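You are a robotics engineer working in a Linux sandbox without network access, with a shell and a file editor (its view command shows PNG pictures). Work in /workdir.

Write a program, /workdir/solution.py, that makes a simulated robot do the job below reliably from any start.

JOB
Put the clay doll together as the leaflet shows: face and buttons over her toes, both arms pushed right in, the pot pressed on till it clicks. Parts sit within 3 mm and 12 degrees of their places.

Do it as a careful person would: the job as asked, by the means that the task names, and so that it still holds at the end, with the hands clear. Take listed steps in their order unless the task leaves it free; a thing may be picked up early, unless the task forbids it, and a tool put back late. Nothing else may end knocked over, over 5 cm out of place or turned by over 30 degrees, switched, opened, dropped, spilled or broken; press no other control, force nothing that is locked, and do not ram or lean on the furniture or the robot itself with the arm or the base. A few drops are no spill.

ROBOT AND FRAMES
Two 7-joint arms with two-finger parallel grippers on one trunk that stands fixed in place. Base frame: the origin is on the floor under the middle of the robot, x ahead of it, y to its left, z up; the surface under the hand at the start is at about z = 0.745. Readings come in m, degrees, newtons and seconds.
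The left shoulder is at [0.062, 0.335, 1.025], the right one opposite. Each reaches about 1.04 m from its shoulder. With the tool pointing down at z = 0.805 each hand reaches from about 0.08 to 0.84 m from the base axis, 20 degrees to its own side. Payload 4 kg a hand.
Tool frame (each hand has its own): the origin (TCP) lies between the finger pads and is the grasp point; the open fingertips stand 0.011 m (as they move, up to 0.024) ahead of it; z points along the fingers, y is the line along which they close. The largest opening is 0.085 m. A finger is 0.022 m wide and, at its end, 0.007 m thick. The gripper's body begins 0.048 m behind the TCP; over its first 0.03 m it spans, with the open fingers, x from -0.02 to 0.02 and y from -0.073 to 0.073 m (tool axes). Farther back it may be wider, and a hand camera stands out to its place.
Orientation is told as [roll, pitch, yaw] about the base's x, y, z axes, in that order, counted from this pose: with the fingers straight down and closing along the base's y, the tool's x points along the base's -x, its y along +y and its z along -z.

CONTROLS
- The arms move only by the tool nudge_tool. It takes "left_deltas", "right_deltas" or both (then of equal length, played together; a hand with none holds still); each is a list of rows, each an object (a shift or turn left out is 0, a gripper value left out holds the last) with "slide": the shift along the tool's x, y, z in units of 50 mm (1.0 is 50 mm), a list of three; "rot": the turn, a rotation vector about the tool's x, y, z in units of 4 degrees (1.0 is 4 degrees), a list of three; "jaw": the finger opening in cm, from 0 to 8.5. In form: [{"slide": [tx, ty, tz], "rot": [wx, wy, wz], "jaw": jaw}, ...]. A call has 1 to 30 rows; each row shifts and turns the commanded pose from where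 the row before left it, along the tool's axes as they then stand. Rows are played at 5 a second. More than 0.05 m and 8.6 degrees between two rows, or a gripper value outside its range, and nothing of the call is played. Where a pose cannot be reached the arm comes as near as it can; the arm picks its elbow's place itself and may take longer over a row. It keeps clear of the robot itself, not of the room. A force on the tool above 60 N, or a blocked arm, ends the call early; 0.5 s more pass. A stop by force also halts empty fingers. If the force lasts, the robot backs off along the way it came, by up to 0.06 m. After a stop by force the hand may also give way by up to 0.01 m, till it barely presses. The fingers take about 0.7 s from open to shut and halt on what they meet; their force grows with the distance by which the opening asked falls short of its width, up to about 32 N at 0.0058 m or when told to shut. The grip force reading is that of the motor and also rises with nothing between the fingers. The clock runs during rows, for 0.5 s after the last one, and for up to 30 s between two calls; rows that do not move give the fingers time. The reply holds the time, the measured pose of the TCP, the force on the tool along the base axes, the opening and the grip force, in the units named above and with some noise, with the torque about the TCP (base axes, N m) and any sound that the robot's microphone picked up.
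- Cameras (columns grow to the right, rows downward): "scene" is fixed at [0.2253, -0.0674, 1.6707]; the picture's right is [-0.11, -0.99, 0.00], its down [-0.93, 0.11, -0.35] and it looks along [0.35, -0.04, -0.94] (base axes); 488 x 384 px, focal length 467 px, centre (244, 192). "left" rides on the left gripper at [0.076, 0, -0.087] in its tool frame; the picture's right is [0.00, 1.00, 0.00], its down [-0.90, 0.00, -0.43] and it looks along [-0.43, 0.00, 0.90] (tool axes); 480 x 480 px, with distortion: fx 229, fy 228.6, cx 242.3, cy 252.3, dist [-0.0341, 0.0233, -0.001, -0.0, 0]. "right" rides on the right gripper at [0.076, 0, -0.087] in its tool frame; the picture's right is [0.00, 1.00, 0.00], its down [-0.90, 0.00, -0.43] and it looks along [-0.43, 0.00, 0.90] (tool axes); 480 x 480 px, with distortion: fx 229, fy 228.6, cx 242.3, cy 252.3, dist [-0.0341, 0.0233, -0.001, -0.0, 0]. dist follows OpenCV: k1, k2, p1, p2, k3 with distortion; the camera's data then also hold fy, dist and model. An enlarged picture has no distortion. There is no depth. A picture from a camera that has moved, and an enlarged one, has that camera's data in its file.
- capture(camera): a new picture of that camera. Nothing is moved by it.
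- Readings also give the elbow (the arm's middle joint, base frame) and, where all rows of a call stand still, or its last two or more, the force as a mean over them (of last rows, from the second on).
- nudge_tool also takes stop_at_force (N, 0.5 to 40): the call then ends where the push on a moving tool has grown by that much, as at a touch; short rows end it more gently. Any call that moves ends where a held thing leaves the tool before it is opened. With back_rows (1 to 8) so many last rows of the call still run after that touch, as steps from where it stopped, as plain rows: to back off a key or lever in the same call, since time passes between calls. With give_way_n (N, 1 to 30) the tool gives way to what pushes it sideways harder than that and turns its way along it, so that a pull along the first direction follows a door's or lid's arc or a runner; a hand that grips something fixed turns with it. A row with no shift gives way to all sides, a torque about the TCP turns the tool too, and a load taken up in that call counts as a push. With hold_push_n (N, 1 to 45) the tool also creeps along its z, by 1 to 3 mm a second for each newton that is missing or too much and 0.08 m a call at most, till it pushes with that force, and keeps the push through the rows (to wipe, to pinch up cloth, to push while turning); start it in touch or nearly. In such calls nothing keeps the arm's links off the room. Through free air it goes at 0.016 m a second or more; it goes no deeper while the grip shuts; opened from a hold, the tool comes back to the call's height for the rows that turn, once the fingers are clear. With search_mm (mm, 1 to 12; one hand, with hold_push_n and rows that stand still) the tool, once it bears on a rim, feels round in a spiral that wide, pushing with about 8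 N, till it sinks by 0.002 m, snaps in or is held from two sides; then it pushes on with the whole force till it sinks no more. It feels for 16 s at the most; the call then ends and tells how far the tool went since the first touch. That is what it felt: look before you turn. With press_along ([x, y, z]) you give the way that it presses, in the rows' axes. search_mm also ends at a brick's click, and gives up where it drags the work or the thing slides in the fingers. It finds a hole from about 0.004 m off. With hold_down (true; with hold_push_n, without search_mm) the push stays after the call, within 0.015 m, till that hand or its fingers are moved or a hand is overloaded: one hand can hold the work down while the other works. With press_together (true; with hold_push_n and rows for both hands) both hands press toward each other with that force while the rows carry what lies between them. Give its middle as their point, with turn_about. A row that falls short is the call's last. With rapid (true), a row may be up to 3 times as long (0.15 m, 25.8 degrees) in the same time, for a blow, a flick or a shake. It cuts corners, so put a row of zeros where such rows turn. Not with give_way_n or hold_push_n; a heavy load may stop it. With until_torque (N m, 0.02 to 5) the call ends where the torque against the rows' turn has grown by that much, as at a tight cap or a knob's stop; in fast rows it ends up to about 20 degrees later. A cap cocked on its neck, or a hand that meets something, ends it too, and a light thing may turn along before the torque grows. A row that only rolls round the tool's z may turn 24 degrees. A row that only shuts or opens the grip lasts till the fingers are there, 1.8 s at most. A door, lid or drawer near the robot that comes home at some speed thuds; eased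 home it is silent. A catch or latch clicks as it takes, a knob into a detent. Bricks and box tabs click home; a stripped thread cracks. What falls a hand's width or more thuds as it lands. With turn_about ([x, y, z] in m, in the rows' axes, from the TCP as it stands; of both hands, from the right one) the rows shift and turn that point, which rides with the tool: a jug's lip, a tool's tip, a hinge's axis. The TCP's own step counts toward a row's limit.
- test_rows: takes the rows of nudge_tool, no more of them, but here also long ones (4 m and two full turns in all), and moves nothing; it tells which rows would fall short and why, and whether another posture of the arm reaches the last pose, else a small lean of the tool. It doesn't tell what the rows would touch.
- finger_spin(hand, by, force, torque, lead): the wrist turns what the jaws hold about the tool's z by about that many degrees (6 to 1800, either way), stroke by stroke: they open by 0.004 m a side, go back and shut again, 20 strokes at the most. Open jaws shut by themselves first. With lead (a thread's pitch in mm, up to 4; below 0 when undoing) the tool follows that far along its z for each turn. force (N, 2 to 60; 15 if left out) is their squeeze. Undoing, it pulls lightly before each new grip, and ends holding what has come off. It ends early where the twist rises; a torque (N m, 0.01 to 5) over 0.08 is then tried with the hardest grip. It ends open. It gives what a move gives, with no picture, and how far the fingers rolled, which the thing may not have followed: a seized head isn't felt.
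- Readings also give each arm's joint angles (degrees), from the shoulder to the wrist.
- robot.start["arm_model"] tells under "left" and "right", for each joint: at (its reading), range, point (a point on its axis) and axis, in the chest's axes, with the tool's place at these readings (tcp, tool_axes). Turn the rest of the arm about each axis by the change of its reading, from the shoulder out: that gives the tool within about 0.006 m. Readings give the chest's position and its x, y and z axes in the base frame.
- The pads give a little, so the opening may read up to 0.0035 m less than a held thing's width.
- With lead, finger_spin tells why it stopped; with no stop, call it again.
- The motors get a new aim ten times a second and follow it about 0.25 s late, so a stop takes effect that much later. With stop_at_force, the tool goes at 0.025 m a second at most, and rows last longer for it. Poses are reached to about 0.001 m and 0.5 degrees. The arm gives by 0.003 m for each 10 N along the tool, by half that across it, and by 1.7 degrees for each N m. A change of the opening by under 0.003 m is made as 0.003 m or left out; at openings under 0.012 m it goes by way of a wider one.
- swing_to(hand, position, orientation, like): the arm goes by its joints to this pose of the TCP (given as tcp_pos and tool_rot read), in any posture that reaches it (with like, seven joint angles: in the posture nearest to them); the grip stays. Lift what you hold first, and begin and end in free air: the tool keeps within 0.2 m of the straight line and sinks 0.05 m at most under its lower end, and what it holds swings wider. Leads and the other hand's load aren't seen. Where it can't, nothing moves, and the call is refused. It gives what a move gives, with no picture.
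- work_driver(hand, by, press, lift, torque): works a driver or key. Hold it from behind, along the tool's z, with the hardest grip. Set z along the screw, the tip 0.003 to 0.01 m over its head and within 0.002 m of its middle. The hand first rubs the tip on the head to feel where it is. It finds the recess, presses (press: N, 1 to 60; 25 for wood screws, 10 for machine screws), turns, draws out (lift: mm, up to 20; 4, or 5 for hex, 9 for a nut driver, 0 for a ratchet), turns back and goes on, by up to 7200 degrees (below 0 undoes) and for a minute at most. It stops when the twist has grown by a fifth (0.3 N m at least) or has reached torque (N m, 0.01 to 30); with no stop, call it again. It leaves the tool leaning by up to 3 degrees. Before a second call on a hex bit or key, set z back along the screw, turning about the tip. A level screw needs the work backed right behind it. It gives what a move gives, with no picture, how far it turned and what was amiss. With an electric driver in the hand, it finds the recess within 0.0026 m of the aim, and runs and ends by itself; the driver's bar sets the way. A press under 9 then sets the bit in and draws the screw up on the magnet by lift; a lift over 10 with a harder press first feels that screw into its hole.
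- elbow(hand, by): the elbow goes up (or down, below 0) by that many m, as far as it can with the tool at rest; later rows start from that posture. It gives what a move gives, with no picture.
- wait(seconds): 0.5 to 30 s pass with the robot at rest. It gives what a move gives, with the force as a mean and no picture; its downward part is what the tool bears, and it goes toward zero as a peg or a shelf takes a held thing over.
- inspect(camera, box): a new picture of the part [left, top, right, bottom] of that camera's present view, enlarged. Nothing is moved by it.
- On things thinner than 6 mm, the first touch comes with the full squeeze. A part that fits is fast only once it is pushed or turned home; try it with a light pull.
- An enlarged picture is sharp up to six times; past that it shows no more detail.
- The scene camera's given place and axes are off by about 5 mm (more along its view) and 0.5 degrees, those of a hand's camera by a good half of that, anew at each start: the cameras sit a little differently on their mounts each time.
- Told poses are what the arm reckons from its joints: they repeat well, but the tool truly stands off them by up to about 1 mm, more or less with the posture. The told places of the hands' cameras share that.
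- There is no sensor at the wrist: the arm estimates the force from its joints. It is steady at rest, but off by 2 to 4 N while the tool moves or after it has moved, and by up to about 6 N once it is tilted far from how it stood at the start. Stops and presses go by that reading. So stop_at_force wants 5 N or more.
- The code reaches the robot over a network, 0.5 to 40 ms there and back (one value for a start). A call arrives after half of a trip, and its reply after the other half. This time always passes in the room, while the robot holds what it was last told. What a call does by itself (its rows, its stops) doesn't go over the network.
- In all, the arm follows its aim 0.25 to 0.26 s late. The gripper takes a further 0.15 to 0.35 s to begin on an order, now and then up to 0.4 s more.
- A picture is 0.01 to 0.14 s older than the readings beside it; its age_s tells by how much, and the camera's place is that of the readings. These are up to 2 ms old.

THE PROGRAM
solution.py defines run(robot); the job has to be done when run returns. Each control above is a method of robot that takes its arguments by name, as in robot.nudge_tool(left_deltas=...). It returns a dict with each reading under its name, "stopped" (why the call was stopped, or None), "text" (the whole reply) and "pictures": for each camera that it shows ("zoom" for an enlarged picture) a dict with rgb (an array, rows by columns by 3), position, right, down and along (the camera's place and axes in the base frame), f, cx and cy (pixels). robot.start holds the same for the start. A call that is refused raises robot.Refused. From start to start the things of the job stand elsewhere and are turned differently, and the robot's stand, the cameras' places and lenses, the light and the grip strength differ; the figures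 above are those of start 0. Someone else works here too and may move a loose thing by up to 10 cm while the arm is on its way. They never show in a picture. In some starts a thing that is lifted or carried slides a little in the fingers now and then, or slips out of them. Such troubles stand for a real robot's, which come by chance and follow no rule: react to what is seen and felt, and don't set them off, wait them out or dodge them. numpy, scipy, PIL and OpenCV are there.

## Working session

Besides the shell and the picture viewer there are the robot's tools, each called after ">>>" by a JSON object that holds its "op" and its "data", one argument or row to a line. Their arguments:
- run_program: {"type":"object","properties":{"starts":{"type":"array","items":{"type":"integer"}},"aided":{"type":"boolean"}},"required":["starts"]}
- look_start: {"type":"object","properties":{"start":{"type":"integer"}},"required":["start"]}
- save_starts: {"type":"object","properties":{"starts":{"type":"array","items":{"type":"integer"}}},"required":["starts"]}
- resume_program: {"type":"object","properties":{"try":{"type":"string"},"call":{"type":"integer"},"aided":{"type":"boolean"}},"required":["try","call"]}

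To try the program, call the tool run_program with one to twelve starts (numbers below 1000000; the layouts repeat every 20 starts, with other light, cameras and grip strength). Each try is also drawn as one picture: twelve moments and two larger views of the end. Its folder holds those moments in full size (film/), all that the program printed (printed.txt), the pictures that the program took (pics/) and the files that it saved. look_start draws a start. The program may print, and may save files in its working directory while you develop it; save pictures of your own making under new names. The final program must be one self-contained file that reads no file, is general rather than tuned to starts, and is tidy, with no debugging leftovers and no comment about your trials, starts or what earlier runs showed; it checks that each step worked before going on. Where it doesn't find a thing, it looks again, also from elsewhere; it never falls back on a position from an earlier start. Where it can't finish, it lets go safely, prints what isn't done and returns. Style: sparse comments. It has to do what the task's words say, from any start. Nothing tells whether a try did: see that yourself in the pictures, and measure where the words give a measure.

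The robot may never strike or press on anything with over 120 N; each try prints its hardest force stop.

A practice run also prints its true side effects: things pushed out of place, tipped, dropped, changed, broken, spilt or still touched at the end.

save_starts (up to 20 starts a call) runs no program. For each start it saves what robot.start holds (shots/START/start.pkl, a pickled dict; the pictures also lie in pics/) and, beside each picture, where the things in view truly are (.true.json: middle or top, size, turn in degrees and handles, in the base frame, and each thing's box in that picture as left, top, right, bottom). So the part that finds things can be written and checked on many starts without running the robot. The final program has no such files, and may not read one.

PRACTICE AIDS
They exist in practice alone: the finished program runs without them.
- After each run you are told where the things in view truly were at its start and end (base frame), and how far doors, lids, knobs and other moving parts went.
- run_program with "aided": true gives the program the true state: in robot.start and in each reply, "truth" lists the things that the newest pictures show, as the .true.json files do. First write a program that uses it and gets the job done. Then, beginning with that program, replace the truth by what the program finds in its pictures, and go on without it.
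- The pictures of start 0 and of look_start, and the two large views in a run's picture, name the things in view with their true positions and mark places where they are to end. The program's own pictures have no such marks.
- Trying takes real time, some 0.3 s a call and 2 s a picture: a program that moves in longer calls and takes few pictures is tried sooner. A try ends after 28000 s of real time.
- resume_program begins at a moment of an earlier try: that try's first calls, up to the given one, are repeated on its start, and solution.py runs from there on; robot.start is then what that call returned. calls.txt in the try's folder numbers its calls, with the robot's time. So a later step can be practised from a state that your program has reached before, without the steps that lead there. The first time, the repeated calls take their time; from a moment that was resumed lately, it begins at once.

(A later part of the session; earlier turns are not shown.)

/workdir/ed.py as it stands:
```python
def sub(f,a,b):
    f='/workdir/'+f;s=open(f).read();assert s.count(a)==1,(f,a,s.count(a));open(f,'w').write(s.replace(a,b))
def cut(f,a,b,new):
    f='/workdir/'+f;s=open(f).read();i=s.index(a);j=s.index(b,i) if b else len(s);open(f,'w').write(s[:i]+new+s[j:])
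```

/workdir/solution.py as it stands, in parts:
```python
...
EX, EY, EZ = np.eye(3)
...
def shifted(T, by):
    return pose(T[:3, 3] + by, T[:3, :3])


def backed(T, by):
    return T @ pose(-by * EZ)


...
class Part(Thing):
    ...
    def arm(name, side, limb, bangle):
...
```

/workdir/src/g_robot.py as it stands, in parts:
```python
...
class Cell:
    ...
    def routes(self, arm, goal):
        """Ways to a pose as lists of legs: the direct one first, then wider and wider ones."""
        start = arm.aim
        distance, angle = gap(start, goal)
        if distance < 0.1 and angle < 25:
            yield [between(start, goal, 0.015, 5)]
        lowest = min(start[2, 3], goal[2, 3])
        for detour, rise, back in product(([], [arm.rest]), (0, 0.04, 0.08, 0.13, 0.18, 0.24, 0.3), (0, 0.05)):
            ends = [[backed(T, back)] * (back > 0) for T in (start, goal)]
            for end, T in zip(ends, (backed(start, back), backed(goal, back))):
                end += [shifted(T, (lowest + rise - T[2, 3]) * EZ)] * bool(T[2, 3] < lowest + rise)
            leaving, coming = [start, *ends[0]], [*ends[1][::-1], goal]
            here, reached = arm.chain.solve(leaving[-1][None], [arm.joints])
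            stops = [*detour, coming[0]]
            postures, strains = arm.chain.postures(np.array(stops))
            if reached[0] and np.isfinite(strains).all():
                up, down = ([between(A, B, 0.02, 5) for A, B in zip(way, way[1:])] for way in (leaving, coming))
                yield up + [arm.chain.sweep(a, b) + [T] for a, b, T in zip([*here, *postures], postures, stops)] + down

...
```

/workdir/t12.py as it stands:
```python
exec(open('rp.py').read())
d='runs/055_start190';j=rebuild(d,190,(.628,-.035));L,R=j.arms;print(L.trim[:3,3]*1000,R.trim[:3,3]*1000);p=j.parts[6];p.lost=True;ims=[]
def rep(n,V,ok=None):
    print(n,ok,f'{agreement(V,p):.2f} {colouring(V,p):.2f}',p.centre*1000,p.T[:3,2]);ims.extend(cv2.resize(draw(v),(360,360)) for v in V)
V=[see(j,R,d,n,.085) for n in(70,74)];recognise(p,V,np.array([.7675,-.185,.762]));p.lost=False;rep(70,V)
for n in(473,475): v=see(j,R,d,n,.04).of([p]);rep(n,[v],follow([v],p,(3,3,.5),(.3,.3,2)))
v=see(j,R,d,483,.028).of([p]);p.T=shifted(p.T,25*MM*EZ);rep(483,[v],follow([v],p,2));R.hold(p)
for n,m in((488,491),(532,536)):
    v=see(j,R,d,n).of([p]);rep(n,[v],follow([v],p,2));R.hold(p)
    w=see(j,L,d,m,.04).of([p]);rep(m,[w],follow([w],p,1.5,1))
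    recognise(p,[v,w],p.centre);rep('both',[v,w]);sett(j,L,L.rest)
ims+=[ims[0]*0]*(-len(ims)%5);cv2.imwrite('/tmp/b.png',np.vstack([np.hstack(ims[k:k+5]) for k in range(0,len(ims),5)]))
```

```bash
cd /workdir && cat src/e_vision.py src/f_parts.py src/b_kin.py; cat fo.py
```

```text
# ---------------------------------------------------------------- vision

def camera_pose(picture):
    axes = np.stack([picture["right"], picture["down"], picture["along"]], 1)
    return pose(picture["position"], Rotation.from_matrix(axes).as_matrix())


def lookup(image, xy):
    """Interpolated values of an image at points (..., 2); 0 outside of it."""
    flat = np.asarray(xy, np.float32).reshape(-1, 2)
    padded = np.resize(flat, (-(-len(flat) // 1024), 1024, 2))
    values = cv2.remap(image, padded, None, cv2.INTER_LINEAR).reshape(padded.size // 2, -1)[:len(flat)]
    return values.reshape(xy.shape[:-1] + image.shape[2:])


def likeness(rgb):
    """For each known colour, how like it the pixels are: from -1 to 1."""
    r, g, b = np.moveaxis(np.float32(rgb) + 3, -1, 0)
    chroma, brightness = 3 * (r - g + 1j * (g - b)) / (r + g + b), np.maximum(np.maximum(r, g), b) / 255
    maps = np.empty((len(COLOURS), *r.shape), np.float32)
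    for k, (first, last, width, (low, high)) in enumerate(COLOURS.values()):
        way = complex(*last) - complex(*first)
        d = (chroma - complex(*first)) / way
        like = np.exp(-0.5 * np.minimum(np.abs(d - d.real.clip(0, 1)) * abs(way) / width, 6) ** 2)
        lit = (0.5 + 8 * np.minimum(brightness - low, high - brightness)).clip(0, 1)
        maps[k] = 2.2 * lit * like / (like + 0.1) - 1
    return maps


class View:
    """An undistorted picture with its camera's pose."""

    def __init__(self, picture, T, gains=1, screens=()):
        self.T, self.gains, self.screens = T, gains, list(screens)
        self.f, self.c = picture["f"], np.array([picture["cx"], picture["cy"]]) - 0.5
        self.rgb = np.ascontiguousarray(picture["rgb"], np.uint8)
        if picture.get("dist") is not None:
            K = np.array([[self.f, 0, self.c[0]], [0, self.f, self.c[1]], [0, 0, 1]])
            lens = K * [1, picture["fy"] / self.f, 1]
            self.rgb = cv2.undistort(self.rgb, lens, np.array(picture["dist"], float), None, K)
        self.size = np.array(self.rgb.shape[1::-1])
        self.groups = []

    def reduced(self, by):
        rgb = cv2.resize(self.rgb, None, fx=1 / by, fy=1 / by, interpolation=cv2.INTER_AREA)
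        cx, cy = (self.c + 0.5) / by
        return View({"rgb": rgb, "f": self.f / by, "cx": cx, "cy": cy}, self.T, self.gains, self.screens)

    def of(self, *groups):
        """Sets what is to be fitted in this view: lists of things that are matched together."""
        self.groups = [list(group) for group in groups]
        return self

    @cached_property
    def grain(self):
        tone = np.sqrt(cv2.GaussianBlur(self.rgb.astype(np.float32), (0, 0), 1.0) + 6)
        gx, gy = cv2.Scharr(tone, -1, 1, 0) / 32, cv2.Scharr(tone, -1, 0, 1) / 32
        return np.dstack([(gx * gx - gy * gy).sum(2), 2 * (gx * gy).sum(2)])

    @cached_property
    def likeness(self):
        return likeness(cv2.GaussianBlur(self.rgb, (0, 0), 0.8) * self.gains)

    def project(self, points):
        p = (points - self.T[:3, 3]) @ self.T[:3, :3]
        return self.f * p[..., :2] / np.maximum(p[..., 2:], 1e-3) + self.c

    def inside(self, pixels, border=4):
        return ((pixels > border) & (pixels < self.size - 1 - border)).all(-1)

    def hidden(self, points):
        """Which points are hidden: by the fitted things as they stand now, by all else as it stood at the time."""
        fitted = [thing for group in self.groups for thing in group]
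        hidden = np.zeros(len(points), bool)
        for thing, T in [*((thing, thing.T) for thing in fitted), *(s for s in self.screens if s[0] not in fitted)]:
            back = inv(T)
            hidden[~hidden] = thing.mesh.hides(apply(back, self.T[:3, 3]), apply(back, points[~hidden]))
        return hidden

    def unexplained(self, sought):
        """1 where the picture shows nothing known but the bare board or table, else 0."""
        mask = np.ones(self.rgb.shape[:2], np.uint8)
        for thing, T in self.screens:
            if thing is not sought:
                mesh = thing.mesh
                corners = apply(T, mesh.vertices)[mesh.quads[mesh.colours != list(COLOURS).index("purple")]]
                ahead = ((corners - self.T[:3, 3]) @ self.T[:3, 2] > 0.02).all(1)
                for quad in np.rint(self.project(corners[ahead])).astype(np.int32):
                    cv2.fillConvexPoly(mask, quad, 0)
        return cv2.erode(mask, None).astype(np.float32)

    def edginess(self, pixels, normals):
        """How steeply the picture changes along the normals, and not across them."""
        g = lookup(self.grain, pixels)
        nx, ny = normals[..., 0], normals[..., 1]
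        along = g[..., 0] * (nx * nx - ny * ny) + g[..., 1] * 2 * nx * ny
        return np.sqrt(np.maximum(0, 3 * along - 2 * np.hypot(g[..., 0], g[..., 1])))

    def outline(self, thing, count=320):
        """Visible points on a thing's outlines and creases, and their normals in the picture."""
        mesh, T = thing.mesh, thing.T
        eye = apply(inv(T), self.T[:3, 3])
        facing = (((eye - mesh.middles) * mesh.normals).sum(1) > 0)[mesh.flanks]
        edges = np.flatnonzero((facing[:, 0] != facing[:, 1]) | (mesh.sharp & facing[:, 0]))
        ends = self.project(apply(T, mesh.vertices))[mesh.edges[edges]]
        lengths = np.minimum(np.linalg.norm(ends[:, 1] - ends[:, 0], axis=1), 3000)
        marks = np.arange(1, lengths.sum(), 2.5)
        k = np.searchsorted(np.cumsum(lengths), marks).clip(0, len(lengths) - 1)
        share = (1 - (np.cumsum(lengths)[k] - marks) / lengths[k])[:, None]
        corners = mesh.vertices[mesh.edges[edges[k]]]
        points = apply(T, corners[:, 0] * (1 - share) + corners[:, 1] * share)
        keep = np.flatnonzero(self.inside(self.project(points)))
        keep = keep[::max(1, len(keep) // count)]
        k, points = k[keep], points[keep]
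        normals = unit(ends[k, 1] - ends[k, 0])[:, ::-1] * [-1, 1] * np.where(facing[edges[k], :1], 1, -1)
        seen = ~self.hidden(points + 0.08 * MM * normals @ self.T[:3, :2].T)
        return points[seen], normals[seen]

    def match(self, pixels, normals, reach):
        """Where an outline lies in the picture: first shifted as a whole, then point by point."""
        if reach > 3:
            steps = np.linspace(-reach, reach, 2 * int(min(reach / 1.4, 22)) + 1)
            shifts = np.stack(np.meshgrid(steps, steps), -1).reshape(-1, 1, 2)
            e = self.edginess(pixels[::2] + shifts, normals[::2])
            score = (e / (e + 0.15)).mean(1) * (1 - 0.15 * (shifts[:, 0] ** 2).sum(1) / reach ** 2)
            pixels = pixels + shifts[score.argmax()]
        width = np.clip(reach / 2, 1.2, 4)
        offsets = np.arange(-20, 21) * 0.4
        line = pixels[:, None] + offsets[:, None] * normals[:, None]
        along = normals[:, None, ::-1] * [-1, 1]
        e = sum(self.edginess(line + t * along, normals[:, None]) for t in (-1.5, 0, 1.5)) / 3
        before, middle, after = e[:, :-2], e[:, 1:-1], e[:, 2:]
        strength = ((middle >= before) & (middle > after)) * middle ** 2 / (middle ** 2 + 0.1 ** 2)
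        best = np.arange(len(e)), (strength * np.exp(-0.5 * (offsets[1:-1] / width) ** 2)).argmax(1)
        fine = 0.2 * (before[best] - after[best]) / np.minimum(before[best] + after[best] - 2 * middle[best], -1e-9)
        offset = offsets[1:-1][best[1]] + fine.clip(-0.2, 0.2)
        return pixels + offset[:, None] * normals, strength[best] * (np.abs(offset) < 2.5 * width)

    def support(self, thing):
        """For each visible point of a thing's outline, whether the picture has an edge there."""
        points, normals = self.outline(thing)
        if len(points) < 10:
            return np.zeros(0, bool)
        pixels = self.project(points)
        found, strength = self.match(pixels, normals, 3)
        allowed = 0.8 + 0.1 * MM * self.f / np.linalg.norm(points - self.T[:3, 3], axis=1)
        return (np.linalg.norm(found - pixels, axis=1) < allowed) & (strength > 0.4)

    def accounted(self, thing):
        """How many of the picture's edge pixels lie on a thing's outline."""
        edges = np.argwhere(np.linalg.norm(self.grain, axis=2) > 0.1)[:, ::-1]
        outline = self.project(self.outline(thing, 1000)[0])
        return np.isfinite(cKDTree(outline).query(edges, distance_upper_bound=2)[0]).sum()


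def agreement(views, *things):
    """The share of the things' outlines that the pictures bear out."""
    support = np.concatenate([view.support(thing) for view in views for thing in things])
    return support.sum() / max(len(support), 30)


def colouring(views, thing):
    """The share of a thing's visible surface that has its colour in the pictures."""
    points, colours, _, _ = thing.mesh.looks
    points, right = apply(thing.T, points + thing.mesh.centre), []
    for view in views:
        pixels = view.project(points)
        seen = view.inside(pixels) & ~view.hidden(points)
        column, row = np.rint(pixels[seen]).astype(int).T
        like = likeness(cv2.GaussianBlur(view.rgb, (0, 0), 0.8)[row, column] * view.gains)
        right.extend(like[colours[seen], np.arange(len(row))] > -0.5)
    return np.sum(right) / max(len(right), 10)


def present(views, thing):
    edges = agreement(views, thing)
    return edges > 0.35 and edges + 0.5 * colouring(views, thing) > 0.65


class Play:
    """How far some things or views may shift (mm) and turn (degrees) together: in a frame, or each in its own."""

    def __init__(self, members, mm, degrees, frame=None):
        self.members, self.frame = list(members), frame
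        self.spread = np.concatenate([np.ones(3) * mm * MM, np.radians(np.ones(3) * degrees)]) + 1e-7

    def slopes(self, member, points, gradients):
        if member not in self.members:
            return np.zeros((len(points), 6))
        F = member.T if self.frame is None else self.frame
        return np.hstack([gradients @ F[:3, :3], np.cross(points - F[:3, 3], gradients) @ F[:3, :3]])

    def move(self, step):
        for member in self.members:
            F = member.T if self.frame is None else self.frame
            T = F @ twist(step) @ inv(F) @ member.T
            member.T = pose(T[:3, 3], Rotation.from_matrix(T[:3, :3]).as_matrix())


def misfits(view, group, plays, reach):
    """For points of a group's outline: how the plays move them, their distance from an edge, its weight and noise."""
    outlines = [view.outline(thing) for thing in group]
    points, normals = (np.vstack(pieces) for pieces in zip(*outlines))
    if len(points) < 15:
        return None
    pixels = view.project(points)
    scale = (points - view.T[:3, 3]) @ view.T[:3, 2] / view.f
    found, strength = view.match(pixels, normals, reach / np.median(scale))
    gradients = np.column_stack([normals, -((pixels - view.c) * normals).sum(1) / view.f]) @ view.T[:3, :3].T
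    cuts = np.cumsum([len(outline[0]) for outline in outlines])[:-1]
    pieces = list(zip(group, np.split(points, cuts), np.split(gradients, cuts)))
    slopes = [np.vstack([play.slopes(*piece) for piece in pieces]) - play.slopes(view, points, gradients)
              for play in plays]
    return np.hstack(slopes), ((pixels - found) * normals).sum(1) * scale, strength, np.hypot(0.6 * scale, 0.06 * MM)


def fit(views, plays, reaches=(3, 1.5, 0.7, 0.3)):
    """Moves things and views within their plays till the outlines lie on edges; reaches (mm) say how far to look."""
    stiffness = np.concatenate([play.spread for play in plays]) ** -2.0
    moved = np.zeros(len(stiffness))
    for reach in np.array(reaches) * MM:
        rows = [row for view in views for group in view.groups if (row := misfits(view, group, plays, reach))]
        if not rows:
            return
        J, errors, strength, noise = (np.concatenate(column) for column in zip(*rows))
        step = np.zeros(len(moved))
        for k in range(7):
            width = np.maximum(noise, reach * 0.55 ** k)
            weights = 0.12 * strength / (width ** 2 + (errors + J @ step) ** 2) * np.sqrt(width / noise)
            step = -np.linalg.solve(J.T @ (J * weights[:, None]) + np.diag(stiffness),
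                                    J.T @ (errors * weights) + stiffness * moved)
        moved += step
        for play, part in zip(plays, step.reshape(-1, 6)):
            play.move(part)


def follow(views, thing, mm=3, degrees=8):
    """Refits a thing that may have moved a little: ever wider, then from guesses. False if it is gone."""
    start, results, rng = thing.T, [], np.random.default_rng(0)
    small = [view.reduced(2).of([thing]) for view in views]
    for k, reaches in enumerate([(), (3, 2, 1), (8, 4, 2, 1.5, 1)] + [(3, 2, 1)] * 25):
        thing.T = start if k < 3 else best_of(results)
        play = Play([thing], mm, degrees, pose(thing.centre))
        play.move(0.6 * play.spread * rng.normal(size=6) * (k >= 3))
        fit(small, [play], reaches)
        fit(views, [Play([thing], np.divide(mm, 2), np.divide(degrees, 2), pose(thing.centre))], (1, 0.5, 0.3))
        results.append((agreement(views, thing) - 0.012 * min(k, 4), thing.T))
        if results[-1][0] > 0.78:
            break
    thing.T = min(best_of(results) @ spins(thing.pleats), key=lambda T: gap(T, start)[1])
    return present(views, thing)


def colour_scores(mesh, view, maps, R, centres):
    """For many poses of a mesh (axes and centre): the area that shows the right colour, less that which doesn't."""
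    points, colours, sides, shown = mesh.looks
    toward = np.einsum("ni,nij->nj", unit(view.T[:3, 3] - centres), R)
    blend = np.maximum(0, toward @ sides.T - 0.93)
    pixels = view.project(points @ R.transpose(0, 2, 1) + centres[:, None])
    column, row = np.rint(pixels).astype(int).clip(0, view.size - 1).transpose(2, 0, 1)
    return ((blend / blend.sum(1, keepdims=True)) @ shown * maps[colours, row, column]).sum(1) / shown.sum(1).mean()


def likely_poses(thing, views, place, count, tilt=None):
    """Distinct poses near a place, at one tilt or any, in which a thing's colours suit the pictures; with scores."""
    rng, axes, bulk = np.random.default_rng(0), np.ones(3) if tilt is None else EZ, thing.mesh.looks[0].mean(0)
    maps = [np.minimum(view.likeness, 1.2 * view.unexplained(thing) - 0.2) for view in views]
    eyes, centre = np.array([[view.T[:3, 3]] for view in views]), place

    def scores(R, centres):
        nearness = ((eyes - place) ** 2).sum(2) / ((eyes - centres) ** 2).sum(2)
        return (nearness * [colour_scores(thing.mesh, *pair, R, centres) for pair in zip(views, maps)]).mean(0)

    for scatter, kept in ((8 * MM, 15), (0.7 * MM, 45)):
        R = Rotation.from_quat(rng.normal(size=(2000, 4)) * [*axes, 1]).as_matrix() @ turn(EY, tilt or 0)
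        centres = centre - R @ bulk + scatter * rng.normal(size=(2000, 3))
        best = np.argsort(-scores(R, centres))[:kept]
        for size in 0.85 ** np.arange(12):
            steps = size * rng.normal(size=(kept * 16, 6)) * (np.arange(kept * 16) % 16 > 0)[:, None]
< truncated lines 281-284 >
        centre = (centres + R @ bulk)[score.argmax()]
    found = []
    for k in best[np.argsort(-score[best])]:
        T = pose(centres[k] - R[k] @ thing.mesh.centre, R[k])
        if all(gap(T, other)[1] > 14 for other, _ in found):
            found.append((T, score[k]))
    return found[:count]


def best_of(results):
    return max(results, key=lambda result: result[0])[1]


def recognise(thing, views, centre):
    """Sets a thing's pose from two close views of a place. The first round brings the views in line with each other."""
    def merit():
        return agreement(views, thing) + 0.5 * np.log(50 + sum(view.accounted(thing) for view in small))

    views, poses = [view.of([thing]) for view in views], []
    small = [view.reduced(2).of([thing]) for view in views]
    reaches = (8, 6, 4, 3, 2, 1.5, 1, 1) if thing.mesh.radius > 35 * MM else (2, 1.5, 1, 1)
    for _ in range(2):
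        results = []
        for count, tilt in ((8, None), (4, 0), (3, 100)):
            poses += likely_poses(thing, small, centre, count, tilt)
        for thing.T, colours in poses:
            fit(small, [Play([thing], 5, 30, pose(thing.centre))], reaches)
            fit(views, [Play([thing], 3, 10, pose(thing.centre))], (0.8, 0.5))
            results.append((merit() + 0.7 * colours, thing.T))
        thing.T = best_of(results)
        fit(views, [Play([thing], 3, 10, pose(thing.centre)), Play(views[1:] + small[1:], 0.5, 0)], (1.5, 0.5, 0.3))
    T, results = thing.T, []
    for angle in range(0, 90, 5) if thing.turns == 4 else (0, 180):
        thing.T = T @ pose(R=turn(EZ, angle))
        fit(views, [Play([thing], 2, 5, pose(thing.centre))], (0.5, 0.3))
        results.append((merit() + 0.7 * colouring(views, thing), thing.T))
    thing.T = best_of(results)


def table_grid(spacing):
    x, y = np.meshgrid(np.arange(0.12, 1, spacing), np.arange(-0.7, 0.7, spacing), indexing="ij")
    return np.stack([x, y, 0 * x], -1)


def sightings(thing, views, board):
    """Places where a patch of the thing's size shows its colours, the likeliest first."""
    mesh, spacing = thing.mesh, 2.5 * MM
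    _, colours, _, shown = mesh.looks
    shares = np.bincount(colours, shown.sum(0), len(COLOURS)) / shown.sum()
    radius = np.sqrt(shown.sum(1).mean() / np.pi) / spacing
    grid = table_grid(spacing) + (TABLE + BOARD[2] / 2 + min(np.ptp(mesh.vertices, axis=0).min() / 2, 15 * MM)) * EZ
    sums = 0
    for view in views:
        like = view.likeness[shares > 0.15].max(0).clip(0, 1)
        busy = (np.linalg.norm(view.grain, axis=2) > 0.1).astype(np.float32)
        layers = np.dstack([like, busy, np.ones_like(like)]) * view.unexplained(thing)[..., None]
        sums += lookup(layers, view.project(grid))

    def mean(layer, width):
        blurred = cv2.GaussianBlur(sums, (0, 0), width * radius)
        return blurred[..., layer] / (blurred[..., 2] + 0.15)

    score = (mean(0, 0.5) - 1.4 * mean(0, 2)) * np.minimum(1, 8 * mean(1, 0.8))
    wide = np.ones((int(3 * radius),) * 2, np.uint8)
    too_large = cv2.morphologyEx((mean(0, 0.3) > 0.25).astype(np.uint8), cv2.MORPH_OPEN, wide)
    score *= 1 - 0.7 * cv2.dilate(too_large, wide)
    off_board = np.maximum(0, np.abs(apply(inv(board.T), grid)) - BOARD)[..., :2]
    score *= (score > 0.03) / (1 + (off_board ** 2).sum(2) / 0.08 ** 2)
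    places = []
    while len(places) < 3 and score.max() > 0:
        places.append(grid.reshape(-1, 3)[score.argmax()])
        score[np.linalg.norm(grid - places[-1], axis=2) < mesh.radius + 15 * MM] = 0
    return places

# ---------------------------------------------------------------- the doll's parts

class Thing:
    """A shape and its pose in the base frame; the pose doesn't count while the thing is lost."""

    def __init__(self, name, mesh, spacing=2.5 * MM, T=None):
        self.name, self.mesh, self.T = name, mesh, T
        self.cloud = mesh.cloud(spacing)
        self.turns, self.lost = 1, T is None
        self.pleats = PLEATS if name == "skirt" else 1

    @property
    def centre(self):
        return apply(self.T, self.mesh.centre)

    @property
    def points(self):
        return apply(self.T, self.cloud)


class Part(Thing):
    """A part with its place on the doll (mm), in how many turns about z it looks alike, and how it can be pinched."""

    def __init__(self, name, mesh, place, turns, pinches):
        super().__init__(name, mesh)
        self.place, self.turns, self.pinches = np.array(place) * MM, turns, pinches
        self.side = np.sign(place[1])
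        self.snaps = bool(self.side) or name == "pot"
        self.fast, self.attempts, self.searches = False, 0, 0
        self.flat = np.ptp(mesh.vertices[:, 2]) < 10 * MM
        self.outward = self.side * EY if self.side else EZ
        self.depth = PEG if self.side else ROD_TIP - self.place[2]
        if self.side:
            self.home = pose(np.array([50, -200 + 13 * self.side, 47.5]) * MM, turn(EX, -1.9 * self.side))
        else:
            self.home = pose(np.array([*SEATS[name], 8]) * MM)

    @cached_property
    def grips(self):
        """Tool poses in the part's frame, with their openings and their costs."""
        grips = []
        for centre, axis, width, cost, spots in self.pinches:
            hand = gripper(width * MM + 1.5 * MM)
            down = unit(np.cross(axis, np.cross(axis, EZ + 0.001 * EX)))
            for sign, angle, (across, deep, risk) in product((1, -1), range(0, 360, 8 if self.side else 12), spots):
                z = turn(axis, angle) @ down
                R = np.stack([np.cross(sign * axis, z), sign * axis, z], 1)
                G = pose(np.array(centre) * MM - R @ [across * MM, 0, fingertip(width * MM) - deep * MM], R)
                if not self.side or hand.room(apply(inv(G), self.cloud)) > -0.2 * MM:
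                    grips.append((G, width * MM, cost + risk))
        return tuple(np.array(column, float) for column in zip(*grips))

    def distrust(self, grip):
        """Makes the grips dearer that are like one that has failed."""
        grips, _, risks = self.grips
        risks += 1.5 * (np.einsum("nij,ij->n", grips[:, :3, :3], grip[:3, :3]) > 2.9)

    def face_up(self, up=EZ):
        """A ring is alike on both faces, so the upper one counts as its top."""
        if self.flat and self.T[:3, 2] @ up < 0:
            self.T = self.T @ pose(2 * self.mesh.centre, turn(EX, 180))


def make_parts():
    """The parts in the leaflet's order. A pinch: middle, axis, width, cost, and spots on the pad with their costs."""
    edge = [(7.3, 3.7, 0.6), (-7.3, 3.7, 0.6), (0, 4, 0.6)]
    inner = [(5.5, 5.5, 0.3), (-5.5, 5.5, 0.3), (0, 10, 0)]

    def round_about(height, width, spots, cost=0, step=15):
        return [((0, 0, height), turn(EZ, a) @ EX, width, cost, spots) for a in range(0, 180, step)]

    def ring(name, height, place, radius, colour, trim):
        pinches = round_about(height - 2.5, 2 * radius, edge) + round_about(height - 1.3, 2 * radius, edge, 1, 30)
        return Part(name, make_ring(radius, height, colour, trim), (0, 0, place), 4, pinches)

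    def arm(name, side, limb, bangle):
        line = smooth(limb, 14)
        pinches = [((0, 6 * side, 0), turn(EY, a) @ EX, 13.7, abs(a) / 30, edge + inner) for a in (0, -20, 20)]
        for k, angle in product((3, 5, 7, 10, 12), range(0, 180, 10)):
            ahead = line[k + 1] - line[k - 1]
            axis = turn(ahead, angle) @ unit(np.cross(ahead, EY))
            pinches.append((line[k], axis, 12, 5 + k / 2, [(0, 2.5, 0.6)]))  # wide enough for a bend that lies flat
            if k in (3, 7, 10) and angle % 30 == 0:
                pinches.append((line[k], axis, 10, k / 2, edge + inner))
        return Part(name, make_arm(side, limb, bangle), SOCKET * [1, side, 1] + 72 * EZ, 1, pinches)

    bodice = [((0, 0, 19), EX, 25, 0, inner), ((0, 0, 21), EY, 33.5, 0.7, inner), ((0, 0, 16), EZ, 32, 1, inner)]
    slanted = [((0, 0, 17), turn(EZ, a) @ turn(EX, b) @ EY, 38, 0.8, inner[2:])
               for a in range(-40, 41, 20) for b in (-40, -20, 20, 40)]
    askew = [((0, 0, 11), turn(EZ, a) @ turn(EY, b) @ EX, 29, b / 15, edge)
             for a in range(0, 360, 30) for b in (15, 30)]
    pot = round_about(11, 29.7, edge + inner) + askew
    bun = [((22, 0, 14), turn(EX, a) @ EY, 14.7, 2, edge) for a in range(0, 180, 30)]
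    through = [((0, 0, 17), EZ, 34, 1, inner[2:]), ((4.9, 0, 15.5), EX, 48, 2, inner)]
    head = round_about(17, 38, inner)[3:10] + slanted + bun + through
    raised = [(0.1, 6.8, 0.1), (-0.5, 17.25, 16.4), (-1, 17, 35.4), (0, 9.55, 56.65)]
    lowered = [(-2.1, -7.2, -1.2), (-0.3, -14.2, -12.7), (-6.5, -14.8, -21.9), (-15.9, -11.05, -27.75)]
    return [Part("skirt", make_skirt(), (0, 0, 14), 4, round_about(9, 57, inner, 0, 30)),
            ring("belt", 8, 64, 14.55, "gold", beads(16, 14, 4, 1.5, "green")),
            Part("bodice", make_bodice(), (0, 0, 72), 1, bodice),
            ring("necklace", 7, 104, 11.05, "white", beads(16, 10.1, 3.5, 2.1, "white")),
            Part("head", make_head(), (0, 0, 111), 1, head),
            ring("pad", 7, 145, 12.55, "red", beads(12, 12, 3.5, 1.2, "gold")),
            Part("pot", make_pot(), (0, 0, 152.3), 24, pot),
            arm("raised arm", 1, raised, (166, 175)),
            arm("lowered arm", -1, lowered, (158, 169))]

# ---------------------------------------------------------------- kinematics

EASY_POSTURES = np.radians([[-5, 40, -18, 90, 0, 65, roll] for roll in (-100, 10, 110)])


class Chain:
    """One arm's kinematics, for many postures (radians) at a time. Elbow and wrist stay bent, and to one side."""

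    def __init__(self, model, chest):
        self.home = np.radians(model["at"])
        self.low, self.high = np.radians(np.array(model["range"]) + [8, -8]).T
        self.low[[3, 5]] = np.radians([30, 12])
        self.points = apply(chest, model["point"])
        self.axes = unit(np.array(model["axis"]) @ chest[:3, :3].T)
        self.tool = chest @ pose(model["tcp"], Rotation.from_matrix(np.array(model["tool_axes"]).T).as_matrix())
        self.skew = np.cross(np.eye(3)[None], self.axes[:, None])
        self.side = np.sign(self.points[0, 1])

    def forward(self, q):
        """Tool axes, tool place, and each joint's place and axis."""
        d = (np.atleast_2d(q) - self.home)[:, :, None, None]
        steps = np.eye(3) + np.sin(d) * self.skew + (1 - np.cos(d)) * (self.skew @ self.skew)
        R, p = np.tile(np.eye(3), (len(d), 1, 1)), np.zeros((len(d), 3))
        points, axes = [], []
        for j in range(7):
            points.append(R @ self.points[j] + p)
            axes.append(R @ self.axes[j])
            R = R @ steps[:, j]
            p = points[-1] - R @ self.points[j]
        return R @ self.tool[:3, :3], R @ self.tool[:3, 3] + p, np.stack(points, 1), np.stack(axes, 1)

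    def solve(self, goals, seeds):
        """For each goal a posture near its seed, and whether that reaches it."""
        q, busy = np.array(seeds, float), np.arange(len(seeds))
        for _ in range(22):
            R, p, points, axes = self.forward(q[busy])
            miss = np.hstack([goals[busy, :3, 3] - p, 0.3 * rotvec(goals[busy, :3, :3] @ R.transpose(0, 2, 1))])
            Jt = np.concatenate([np.cross(axes, p[:, None] - points), 0.3 * axes], 2)
            at_end = (q[busy] <= self.low) | (q[busy] >= self.high)
            eager = Jt * np.where(at_end, 0.01, [1, 1, 1, 1, 3, 3, 3])[..., None]
            dq = (eager @ np.linalg.solve(Jt.transpose(0, 2, 1) @ eager + 2e-4 * np.eye(6), miss[..., None]))[..., 0]
            dq *= np.minimum(1, 0.5 / (np.abs(dq).max(1, keepdims=True) + 1e-9))
            q[busy] = np.clip(q[busy] + dq, self.low, self.high)
            busy = busy[np.linalg.norm(miss, axis=1) > 5e-4]
            if not len(busy):
                break
        return q, ~np.isin(np.arange(len(q)), busy)

    def strain(self, q):
        """Low for postures with the elbow up, the wrist clear of the trunk and all joints far from their ends."""
        joints = self.forward(q)[2]
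        elbow, wrist = joints[:, 3], joints[:, 5]
        margins = np.degrees(np.minimum(q - self.low, self.high - q))
        return ((np.maximum(0, [30, 30, 30, 15, 40, 20, 40] - margins) ** 2).sum(1) / 400
                + 60 * np.maximum(0, self.points[1, 2] + 0.15 - elbow[:, 2]) ** 2
                + 60 * np.maximum(0, 0.2 - self.side * elbow[:, 1]) ** 2
                + 40 * np.maximum(0, -self.side * wrist[:, 1]) ** 2
                + 400 * np.maximum(0, 0.27 - wrist[:, 0]) ** 2)

    def postures(self, goals):
        """The easiest posture for each goal, and its strain; that is infinite where the goal is out of reach."""
        n, m = len(goals), len(EASY_POSTURES)
        q, reached = self.solve(np.repeat(goals, m, 0), np.tile(EASY_POSTURES, (n, 1)))
        strain = np.where(reached, self.strain(q), np.inf).reshape(n, m)
        return q.reshape(n, m, 7)[np.arange(n), strain.argmin(1)], strain.min(1)

    def sweep(self, first, last):
        """The tool's poses while the joints go evenly from one posture to another."""
        R, p, _, _ = self.forward(np.linspace(first, last, int(np.abs(last - first).sum() / 0.04) + 2))
        poses = [pose(p[0], R[0])]
        for T in map(pose, p, R):
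            distance, angle = gap(poses[-1], T)
            if distance > 0.02 or angle > 5:
                poses.append(T)
        return poses[1:]
exec(open('lib0.py').read())
def num(s): return np.array(s.split(),float)
def pic(d,n):
    I=[int(l.split()[0]) for l in open(d+'/calls.txt') if 'inspect' in l];Z=sorted(int(f.split('/')[-1].split('_')[0]) for f in glob.glob(d+'/pics/*_zoom.json'));assert len(I)==len(Z),(len(I),len(Z));n=Z[I.index(n)]
    p=json.load(open(f'{d}/pics/{n:03d}_zoom.json'));p['rgb']=cv2.imread(f'{d}/pics/{n:03d}_zoom.png')[...,::-1];return p
def cases(name,before):
  for d in sorted(glob.glob('runs/029_start*')+glob.glob('runs/03*_start*')):
    L=open(d+'/log.txt').read();m=re.search(r"\[(\d+) \d+s\] === SAVED "+before,L)
    if not m: continue
    L=L[m.end():];g=re.search('GRASP '+name+r' (\w+)',L);w=re.search(r'shut ([\d.]+)',L)
    if not g or 'REL' not in L: continue
    P=re.findall(r"\[(\d+) \d+s\] \w+ ([\d.]+) [\d.]+ "+name+r" \[(.*?)\] \[(.*?)\] TRUE d\[(.*?)\] yaw (\S+) tilt (\d+)",L[:L.index('REL')])
    if len(P)!=5: continue
    T=lambda x:pose(num(x[2])*MM,Rotation.from_euler('xyz',num(x[3]),degrees=True).as_matrix())
    j=load(d[5:]+f'/state_{m[1]}.pkl');a=j.arms[g[1]=='right'];h=j.other(a);p=next(q for q in j.parts if q.name==name)
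    c0,c1=int(P[2][0]),int(P[3][0]);p0,p1,p2=pic(d,c0),pic(d,c1-1),pic(d,c1)
    tool=camera_pose(p1)@inv(a.mount);p.T=camera_pose(p1)@inv(camera_pose(p0))@T(P[2])
    scr=j.known()+[(gripper(float(w[1])),tool)]
    views=[View(q,camera_pose(q)@x.trim,x.gains,scr).of(j.doll) for q,x in ((p1,a),(p2,h))]
    fit(views,[Play(views[1:],1.5,0),*j.doll_plays()],(4,2,1,.5))
    yield d,p,[v.of([p]) for v in views],P[3],float(w[1])
```

```bash
cd /workdir && cat > e.py <<'EOF'
from ed import *
sub('src/g_robot.py','''        for detour, rise, back in product(([], [arm.rest]), (0, 0.04, 0.08, 0.13, 0.18, 0.24, 0.3), (0, 0.05)):
            ends = [[backed(T, back)] * (back > 0) for T in (start, goal)]
            for end, T in zip(ends, (backed(start, back), backed(goal, back))):
                end += [shifted(T, (lowest + rise - T[2, 3]) * EZ)] * bool(T[2, 3] < lowest + rise)
''','''        climbs, rises = (EZ, EZ + 0.7 * arm.side * EY, EZ - 0.7 * EX), (0, 0.04, 0.08, 0.13, 0.18, 0.24, 0.3)
        for climb, detour, rise, back in product(climbs, ([], [arm.rest]), rises, (0, 0.05)):
            ends = [[backed(T, back)] * (back > 0) for T in (start, goal)]
            for end, T in zip(ends, (backed(start, back), backed(goal, back))):
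                end += [shifted(T, (lowest + rise - T[2, 3]) * climb)] * bool(T[2, 3] < lowest + rise)
''')
EOF
python3 e.py; cat build.sh; cat lib0.py | head -30; cat py; cp solution.py /tmp/sol_keep.py; ./build.sh; time ./py t10.py; tail -5 runs/055_start194/printed.txt
```

```text
#!/bin/bash
# build.sh [extra files]: solution.py = src/*.py + extras (none = final)
cd /workdir; cat src/*.py "$@" > solution.py; python3 -m py_compile solution.py; wc -l solution.py
import re,pickle,glob,json,sys,time
for f in sorted(glob.glob('/workdir/src/*.py')): exec(compile(open(f).read(),f,'exec'))
from mont import mont
np.set_printoptions(precision=2,suppress=True,linewidth=200)
def draw(v,scale=1):
    im=cv2.resize((255*(v.rgb[...,::-1]/255.)**.75).astype(np.uint8),None,fx=scale,fy=scale,interpolation=cv2.INTER_CUBIC)
    for g in v.groups:
      for t in g:
        P=v.outline(t)[0];ok=v.support(t)
        for p,o in zip(v.project(P),ok): cv2.circle(im,tuple(np.rint(((p+.5)*scale-.5)*8).astype(int)),7,(0,255,0) if o else (255,255,0),-1,cv2.LINE_AA,3)
    return im
def truth(s): return {t['name']:t for k in('scene','left','right') for t in json.load(open(f'/workdir/shots/{s%20}/pics/000_{k}.true.json'))['things']}
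class FakeRobot:
    class Refused(Exception): pass
def load(f):
    st=pickle.load(open(glob.glob('/workdir/runs/'+f)[0],'rb'));r=FakeRobot();r.start=st['start']
    j=Job(r);j.readings.update(st['readings']);by={t.name:t for t in (j.board,j.leaflet,j.plinth,*j.parts)}
    for n,(T,l) in st['things'].items(): by[n].T,by[n].lost=T,l
    j.doll=[by[n] for n in st['doll']]
    for a,(a.aim,a.trim,a.gains,l,a.grip) in zip(j.arms,st['arms']): a.load=by.get(l);a.free_force=a.force;a.rest_beyond(0.27+a.side*j.board.T[1,3])
    j.args=st.get('args')
    return j
def azt(T): z=T[:3,2];return f'az {np.degrees(np.arctan2(z[1],z[0])):.0f} tilt {np.degrees(np.arccos(-z[2])):.0f} cam {T[2,0]:.1f}'
#!/bin/bash
cd /workdir; export OMP_NUM_THREADS=1 OPENBLAS_NUM_THREADS=1 PYTHONPATH=$PYTHONPATH:/workdir; rm -f /tmp/a.png; exec python3 "$@"
2190 solution.py
[ 0.63 -0.03  0.81] az -123 tilt 12 cam 0.2 [ 0.63 -0.04  0.8 ] [ 20.55  66.89 -21.55  40.64   8.34  74.92  92.78]
21.54059903062406 25.0
[23] 1.80 at 3 room -17.9
[3, 24, 3] 1.10 at 5 room -3.9
[3, 22] 1.25 at 5 room -7.1
[3, 24, 3] 1.10 at 5 room -3.9
[4, 22] 0.85 at 7 room 1.1
[3, 2, 23, 3] 0.87 at 8 room 0.6
[23, 1] 1.80 at 3 room -17.9
[3, 22, 3, 3] 1.26 at 5 room -7.2
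[3, 22, 1] 1.25 at 5 room -7.1
[3, 22, 3, 3] 1.26 at 5 room -7.2
[4, 22, 1] 0.85 at 7 room 1.1
[3, 2, 22, 3, 3] 1.05 at 8 room -3.1
[23] 1.80 at 3 room -17.9
[3, 24, 3] 1.10 at 5 room -3.9
[3, 21] 1.54 at 4 room -12.7
[3, 24, 3] 1.10 at 5 room -3.9
[5, 19] 1.07 at 5 room -3.3
[3, 2, 22, 3] 1.08 at 7 room -3.6
[8, 17] 0.99 at 4 room -1.9
[3, 5, 20, 3] 0.44 at 8 room 9.2
[11, 16] 1.00 at 4 room -2.1
[3, 8, 18, 3] 0.34 at 7 room 11.1
[15, 14, 1] 0.97 at 4 room -1.4
[23, 1] 1.80 at 3 room -17.9
[3, 22, 3, 3] 1.26 at 5 room -7.2
[3, 21, 1] 1.54 at 4 room -12.7
[3, 22, 3, 3] 1.26 at 5 room -7.2
[5, 19, 1] 1.07 at 5 room -3.3
[3, 2, 21, 3, 3] 1.00 at 7 room -2.0
[8, 17, 1] 0.99 at 4 room -1.9
[3, 5, 18, 3, 3] 0.46 at 8 room 8.8
[11, 16, 1] 1.00 at 4 room -2.1
[3, 8, 17, 3, 3] 0.34 at 7 room 11.1
[15, 14, 1, 1] 0.97 at 4 room -1.4
[23] 1.80 at 3 room -17.9
[3, 24, 3] 1.10 at 5 room -3.9
[3, 21] 1.06 at 8 room -3.1
[3, 24, 3] 1.10 at 5 room -3.9
[5, 20] 0.27 at 9 room 12.6
[3, 2, 22, 3] 0.92 at 8 room -0.3
[8, 18] -0.07 at 1 room 19.5
[3, 5, 21, 3] -0.35 at 0 room 25.0
[11, 17] -0.08 at 1 room 19.5
[3, 8, 19, 3] -0.35 at 0 room 25.0
[15, 17, 1] -0.07 at 1 room 19.4
[3, 12, 18, 3] -0.35 at 0 room 25.0
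[19, 18, 5] -0.07 at 1 room 19.4
[3, 16, 18, 2, 3] -0.35 at 0 room 25.0
[23, 1] 1.80 at 3 room -17.9
[3, 22, 3, 3] 1.26 at 5 room -7.2
[3, 21, 1] 1.06 at 8 room -3.1
[3, 22, 3, 3] 1.26 at 5 room -7.2
[5, 20, 1] 0.27 at 9 room 12.6
[3, 2, 21, 3, 3] 0.89 at 8 room 0.1
[8, 18, 1] -0.07 at 1 room 19.5
[3, 5, 19, 3, 3] -0.35 at 0 room 25.0
[11, 17, 1] -0.08 at 1 room 19.5
[3, 8, 18, 3, 3] -0.35 at 0 room 25.0
[15, 17, 1, 1] -0.07 at 1 room 19.4
[3, 12, 18, 3, 3] -0.35 at 0 room 25.0
[19, 18, 5, 5] -0.07 at 1 room 19.4
[3, 16, 18, 4, 2, 3] -0.35 at 0 room 25.0
0 [array([ True]), array([ True])]
0.04 [array([ True]), array([ True])]
0.08 [array([ True]), array([False])]
0.13 [array([False]), array([False])]
0.18 [array([False]), array([False])]
0.24 [array([False]), array([False])]
Trying again: the left hand has no free way.
Trying again: the left hand has no free way.
Trying again: the left hand has no free way.
Trying again: the left hand has no free way.
Not done: head, pad, pot, raised arm, lowered arm (the left hand has no free way).
real	0m2.992s
user	0m2.723s
sys	0m0.141s
```

```bash
cd /workdir && grep -n "climb" src/g_robot.py && cat runs/055_start194/printed.txt && cat runs/055_start190/printed.txt && cat rc2.py rc3.py
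```

```text
237:        climbs, rises = (EZ, EZ + 0.7 * arm.side * EY, EZ - 0.7 * EX), (0, 0.04, 0.08, 0.13, 0.18, 0.24, 0.3)
238:        for climb, detour, rise, back in product(climbs, ([], [arm.rest]), rises, (0, 0.05)):
241:                end += [shifted(T, (lowest + rise - T[2, 3]) * climb)] * bool(T[2, 3] < lowest + rise)
Trying again: the left hand has no free way.
Trying again: the left hand has no free way.
Trying again: the left hand has no free way.
Trying again: the left hand has no free way.
Trying again: the left hand has no free way.
Trying again: the left hand has no free way.
Trying again: the left hand has no free way.
Trying again: the left hand has no free way.
Trying again: the left hand has no free way.
Trying again: the left hand has no free way.
Trying again: the left hand has no free way.
Not done: head, pad, pot, raised arm, lowered arm (the left hand has no free way).
Trying again: the pot isn't where it was.
Trying again: the pot isn't where it was.
Trying again: the pot isn't where it was.
Trying again: the pot slipped out of the fingers.
Trying again: the pot is nowhere to be seen.
Trying again: the pot is nowhere to be seen.
Trying again: the pot is nowhere to be seen.
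Not done: pot, raised arm, lowered arm (the pot is nowhere to be seen).
exec(open('rc.py').read())
_rng=np.random.default_rng
def one2(a):
    case,seed=a
    np.random.default_rng=lambda s=0:_rng(s+100*seed)
    return one(case)
def test2(pats,seeds,names=None):
    from multiprocessing import Pool
    C=[(c,s) for c in rcases(pats) for s in seeds if not names or c[3][4] in names]
    with Pool(8) as P: R=P.map(one2,C,1)
    bad=[r for r in R if r[4]>4 or abs(r[5])>6 or abs(r[6])>8]
    for r in bad: print(*r)
    print(len(bad),'bad of',len(R),'cpu',np.mean([r[-1] for r in R]))
exec(open('fo.py').read())
d='runs/046_start160';L=open(d+'/log.txt').read()
j=load('046_start160/state_138.pkl');p=j.parts[0];a=j.arms[0]
I=[int(l.split()[0]) for l in open(d+'/calls.txt') if 'inspect' in l]
def V(c,a):
    q=pic(d,c);return View(q,camera_pose(q)@a.trim,a.gains,j.known()+[(gripper(.085),camera_pose(q)@inv(a.mount))])
def ypr(T): return Rotation.from_matrix(T[:3,:3]).as_euler('xyz',degrees=True)
_rng=np.random.default_rng
def sk(x):
    cs,seed=x;np.random.default_rng=lambda s=0:_rng(s+100*seed)
    hand=j.arms[re.findall(r'travel (\w+)',L[:L.index(f'[{cs[1]} ')])[-1]=='right']
    W=[V(c,hand) for c in cs];t=time.process_time()
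    o,r=W[0].T[:3,3],[unit(v.T[:3,:3]@[*((v.size/2-v.c)/v.f),1]) for v in W];s=np.linalg.lstsq(np.stack([r[0],-r[1]],1),W[1].T[:3,3]-o,rcond=None)[0]
    recognise(p,W,o+s[0]*r[0]);spin=np.degrees(np.arctan2(p.T[2,1],p.T[2,0]))%90
    return f'{cs[1]} {agreement(W,p):.2f} {p.T[:3,2].round(1)} z{p.centre[2]*1000:.0f} spin {spin:.0f} {time.process_time()-t:.0f}s'
def sktest(seeds=(0,1,2,3)):
    from multiprocessing import Pool
    with Pool(4) as P: R=P.map(sk,[(cs,s) for cs in ((103,105),(420,422)) for s in seeds],1)
    print('\n'.join(R))
```

```bash
cd /workdir && cat > e.py <<'EOF'
from ed import *
sub('src/g_robot.py','(EZ, EZ + 0.7 * arm.side * EY, EZ - 0.7 * EX)','(EZ, EZ - 0.7 * EX, EZ + 0.7 * arm.side * EY)')
EOF
python3 e.py; nproc; cat rc.py; time ./py t12.py
```

```text
2
exec(open('fo.py').read())
def rcases(pats):
  for d in sorted(sum((glob.glob('runs/'+p) for p in pats),[])):
    try: L=open(d+'/log.txt').read()
    except: continue
    m=re.search(r"\[(\d+) \d+s\] === SAVED survey",L)
    if not m: continue
    I=[int(l.split()[0]) for l in open(d+'/calls.txt') if 'inspect' in l];on=0
    for l in L.split('\n'):
        if 'sightings' in l: on=1
        if 'GRASP' in l or 'SAVED' in l or 'TROUBLE in find' in l: on=0
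        x=re.search(r'\[(\d+) \d+s\] (present|ABSENT) (\S+) (\S+) ([a-z ]+) \[(.*?)\] \[(.*?)\] TRUE d\[(.*?)\] yaw (\S+) tilt (\d+)',l)
        if not(x and on) or np.linalg.norm(num(x[8]))>40: continue
        yield d,m[1],[c for c in I if c<=int(x[1])][-2:],x.groups()
def setup(case):
    d,s,cs,x=case;j=load(f'{d[5:]}/state_{s}.pkl');p=next(q for q in j.parts if q.name==x[4])
    p.T=pose(num(x[5])*MM,Rotation.from_euler('xyz',num(x[6]),degrees=True).as_matrix());c=p.centre-num(x[7])*MM;p.lost=True
    P=[pic(d,k) for k in cs];L=open(d+'/log.txt').read();a=j.arms[re.findall(r'travel (\w+)',L[:L.index(f'[{x[0]} ')])[-1]=='right']
    V=[View(q,camera_pose(q)@a.trim,a.gains,j.known()+[(gripper(.085),camera_pose(q)@inv(a.mount))]) for q in P]
    return j,p,V,c
def one(case):
    j,p,V,c=setup(case);x=case[3];t=time.process_time()
    o,r=V[0].T[:3,3],[unit(v.T[:3,:3]@[*((v.size/2-v.c)/v.f),1]) for v in V];s=np.linalg.lstsq(np.stack([r[0],-r[1]],1),V[1].T[:3,3]-o,rcond=None)[0];place=o+s[0]*r[0]
    recognise(p,V,place);R=p.T[:3,:3];tilt=np.degrees(np.arccos(R[2,2]));tilt=min(tilt,180-tilt) if p.flat else tilt
    yaw=(np.degrees(np.arctan2(R[1,0],R[0,0]))-float(x[8])+180/p.turns)%(360/p.turns)-180/p.turns
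    return case[0][5:],x[0],p.name,round(agreement(V,p),2),round(float(np.linalg.norm(p.centre-c))*1000,1),round(tilt-int(x[9])),round(yaw) if int(x[9])<5 else 0,round(time.process_time()-t,1)
def test(pats,all=0):
    from multiprocessing import Pool
    with Pool(8) as P: R=P.map(one,list(rcases(pats)))
    bad=[r for r in R if r[4]>4 or abs(r[5])>6 or abs(r[6])>8]
    for r in R if all else bad: print(*r)
    print(len(bad),'bad of',len(R),'cpu',np.mean([r[-1] for r in R]))
[3.23 0.05 6.95] [ 0.83 -3.2  -0.14]
70 None 0.57 0.86 [ 768.   -183.14  754.87] [-0.03  0.33 -0.95]
473 True 0.47 0.78 [ 767.27 -183.74  754.91] [-0.03  0.32 -0.95]
475 True 0.46 0.78 [ 765.97 -185.22  755.23] [-0.03  0.32 -0.95]
483 True 0.58 0.59 [ 767.52 -183.87  777.75] [-0.01 -0.01 -1.  ]
488 True 0.53 0.59 [416.8  -15.66 864.67] [-0.42  0.8  -0.42]
491 False 0.26 0.57 [413.73 -13.98 864.54] [-0.44  0.8  -0.42]
both None 0.86 0.74 [416.51 -16.09 863.63] [ 0.79 -0.61  0.1 ]
532 True 0.53 0.79 [498.65 -16.1  863.14] [-0.23  0.69 -0.68]
536 False 0.27 0.77 [497.47 -16.95 864.94] [-0.23  0.69 -0.68]
both None 0.82 0.77 [498.66 -17.07 862.24] [ 0.59 -0.59  0.55]
real	1m0.109s
user	0m54.507s
sys	0m4.212s
```

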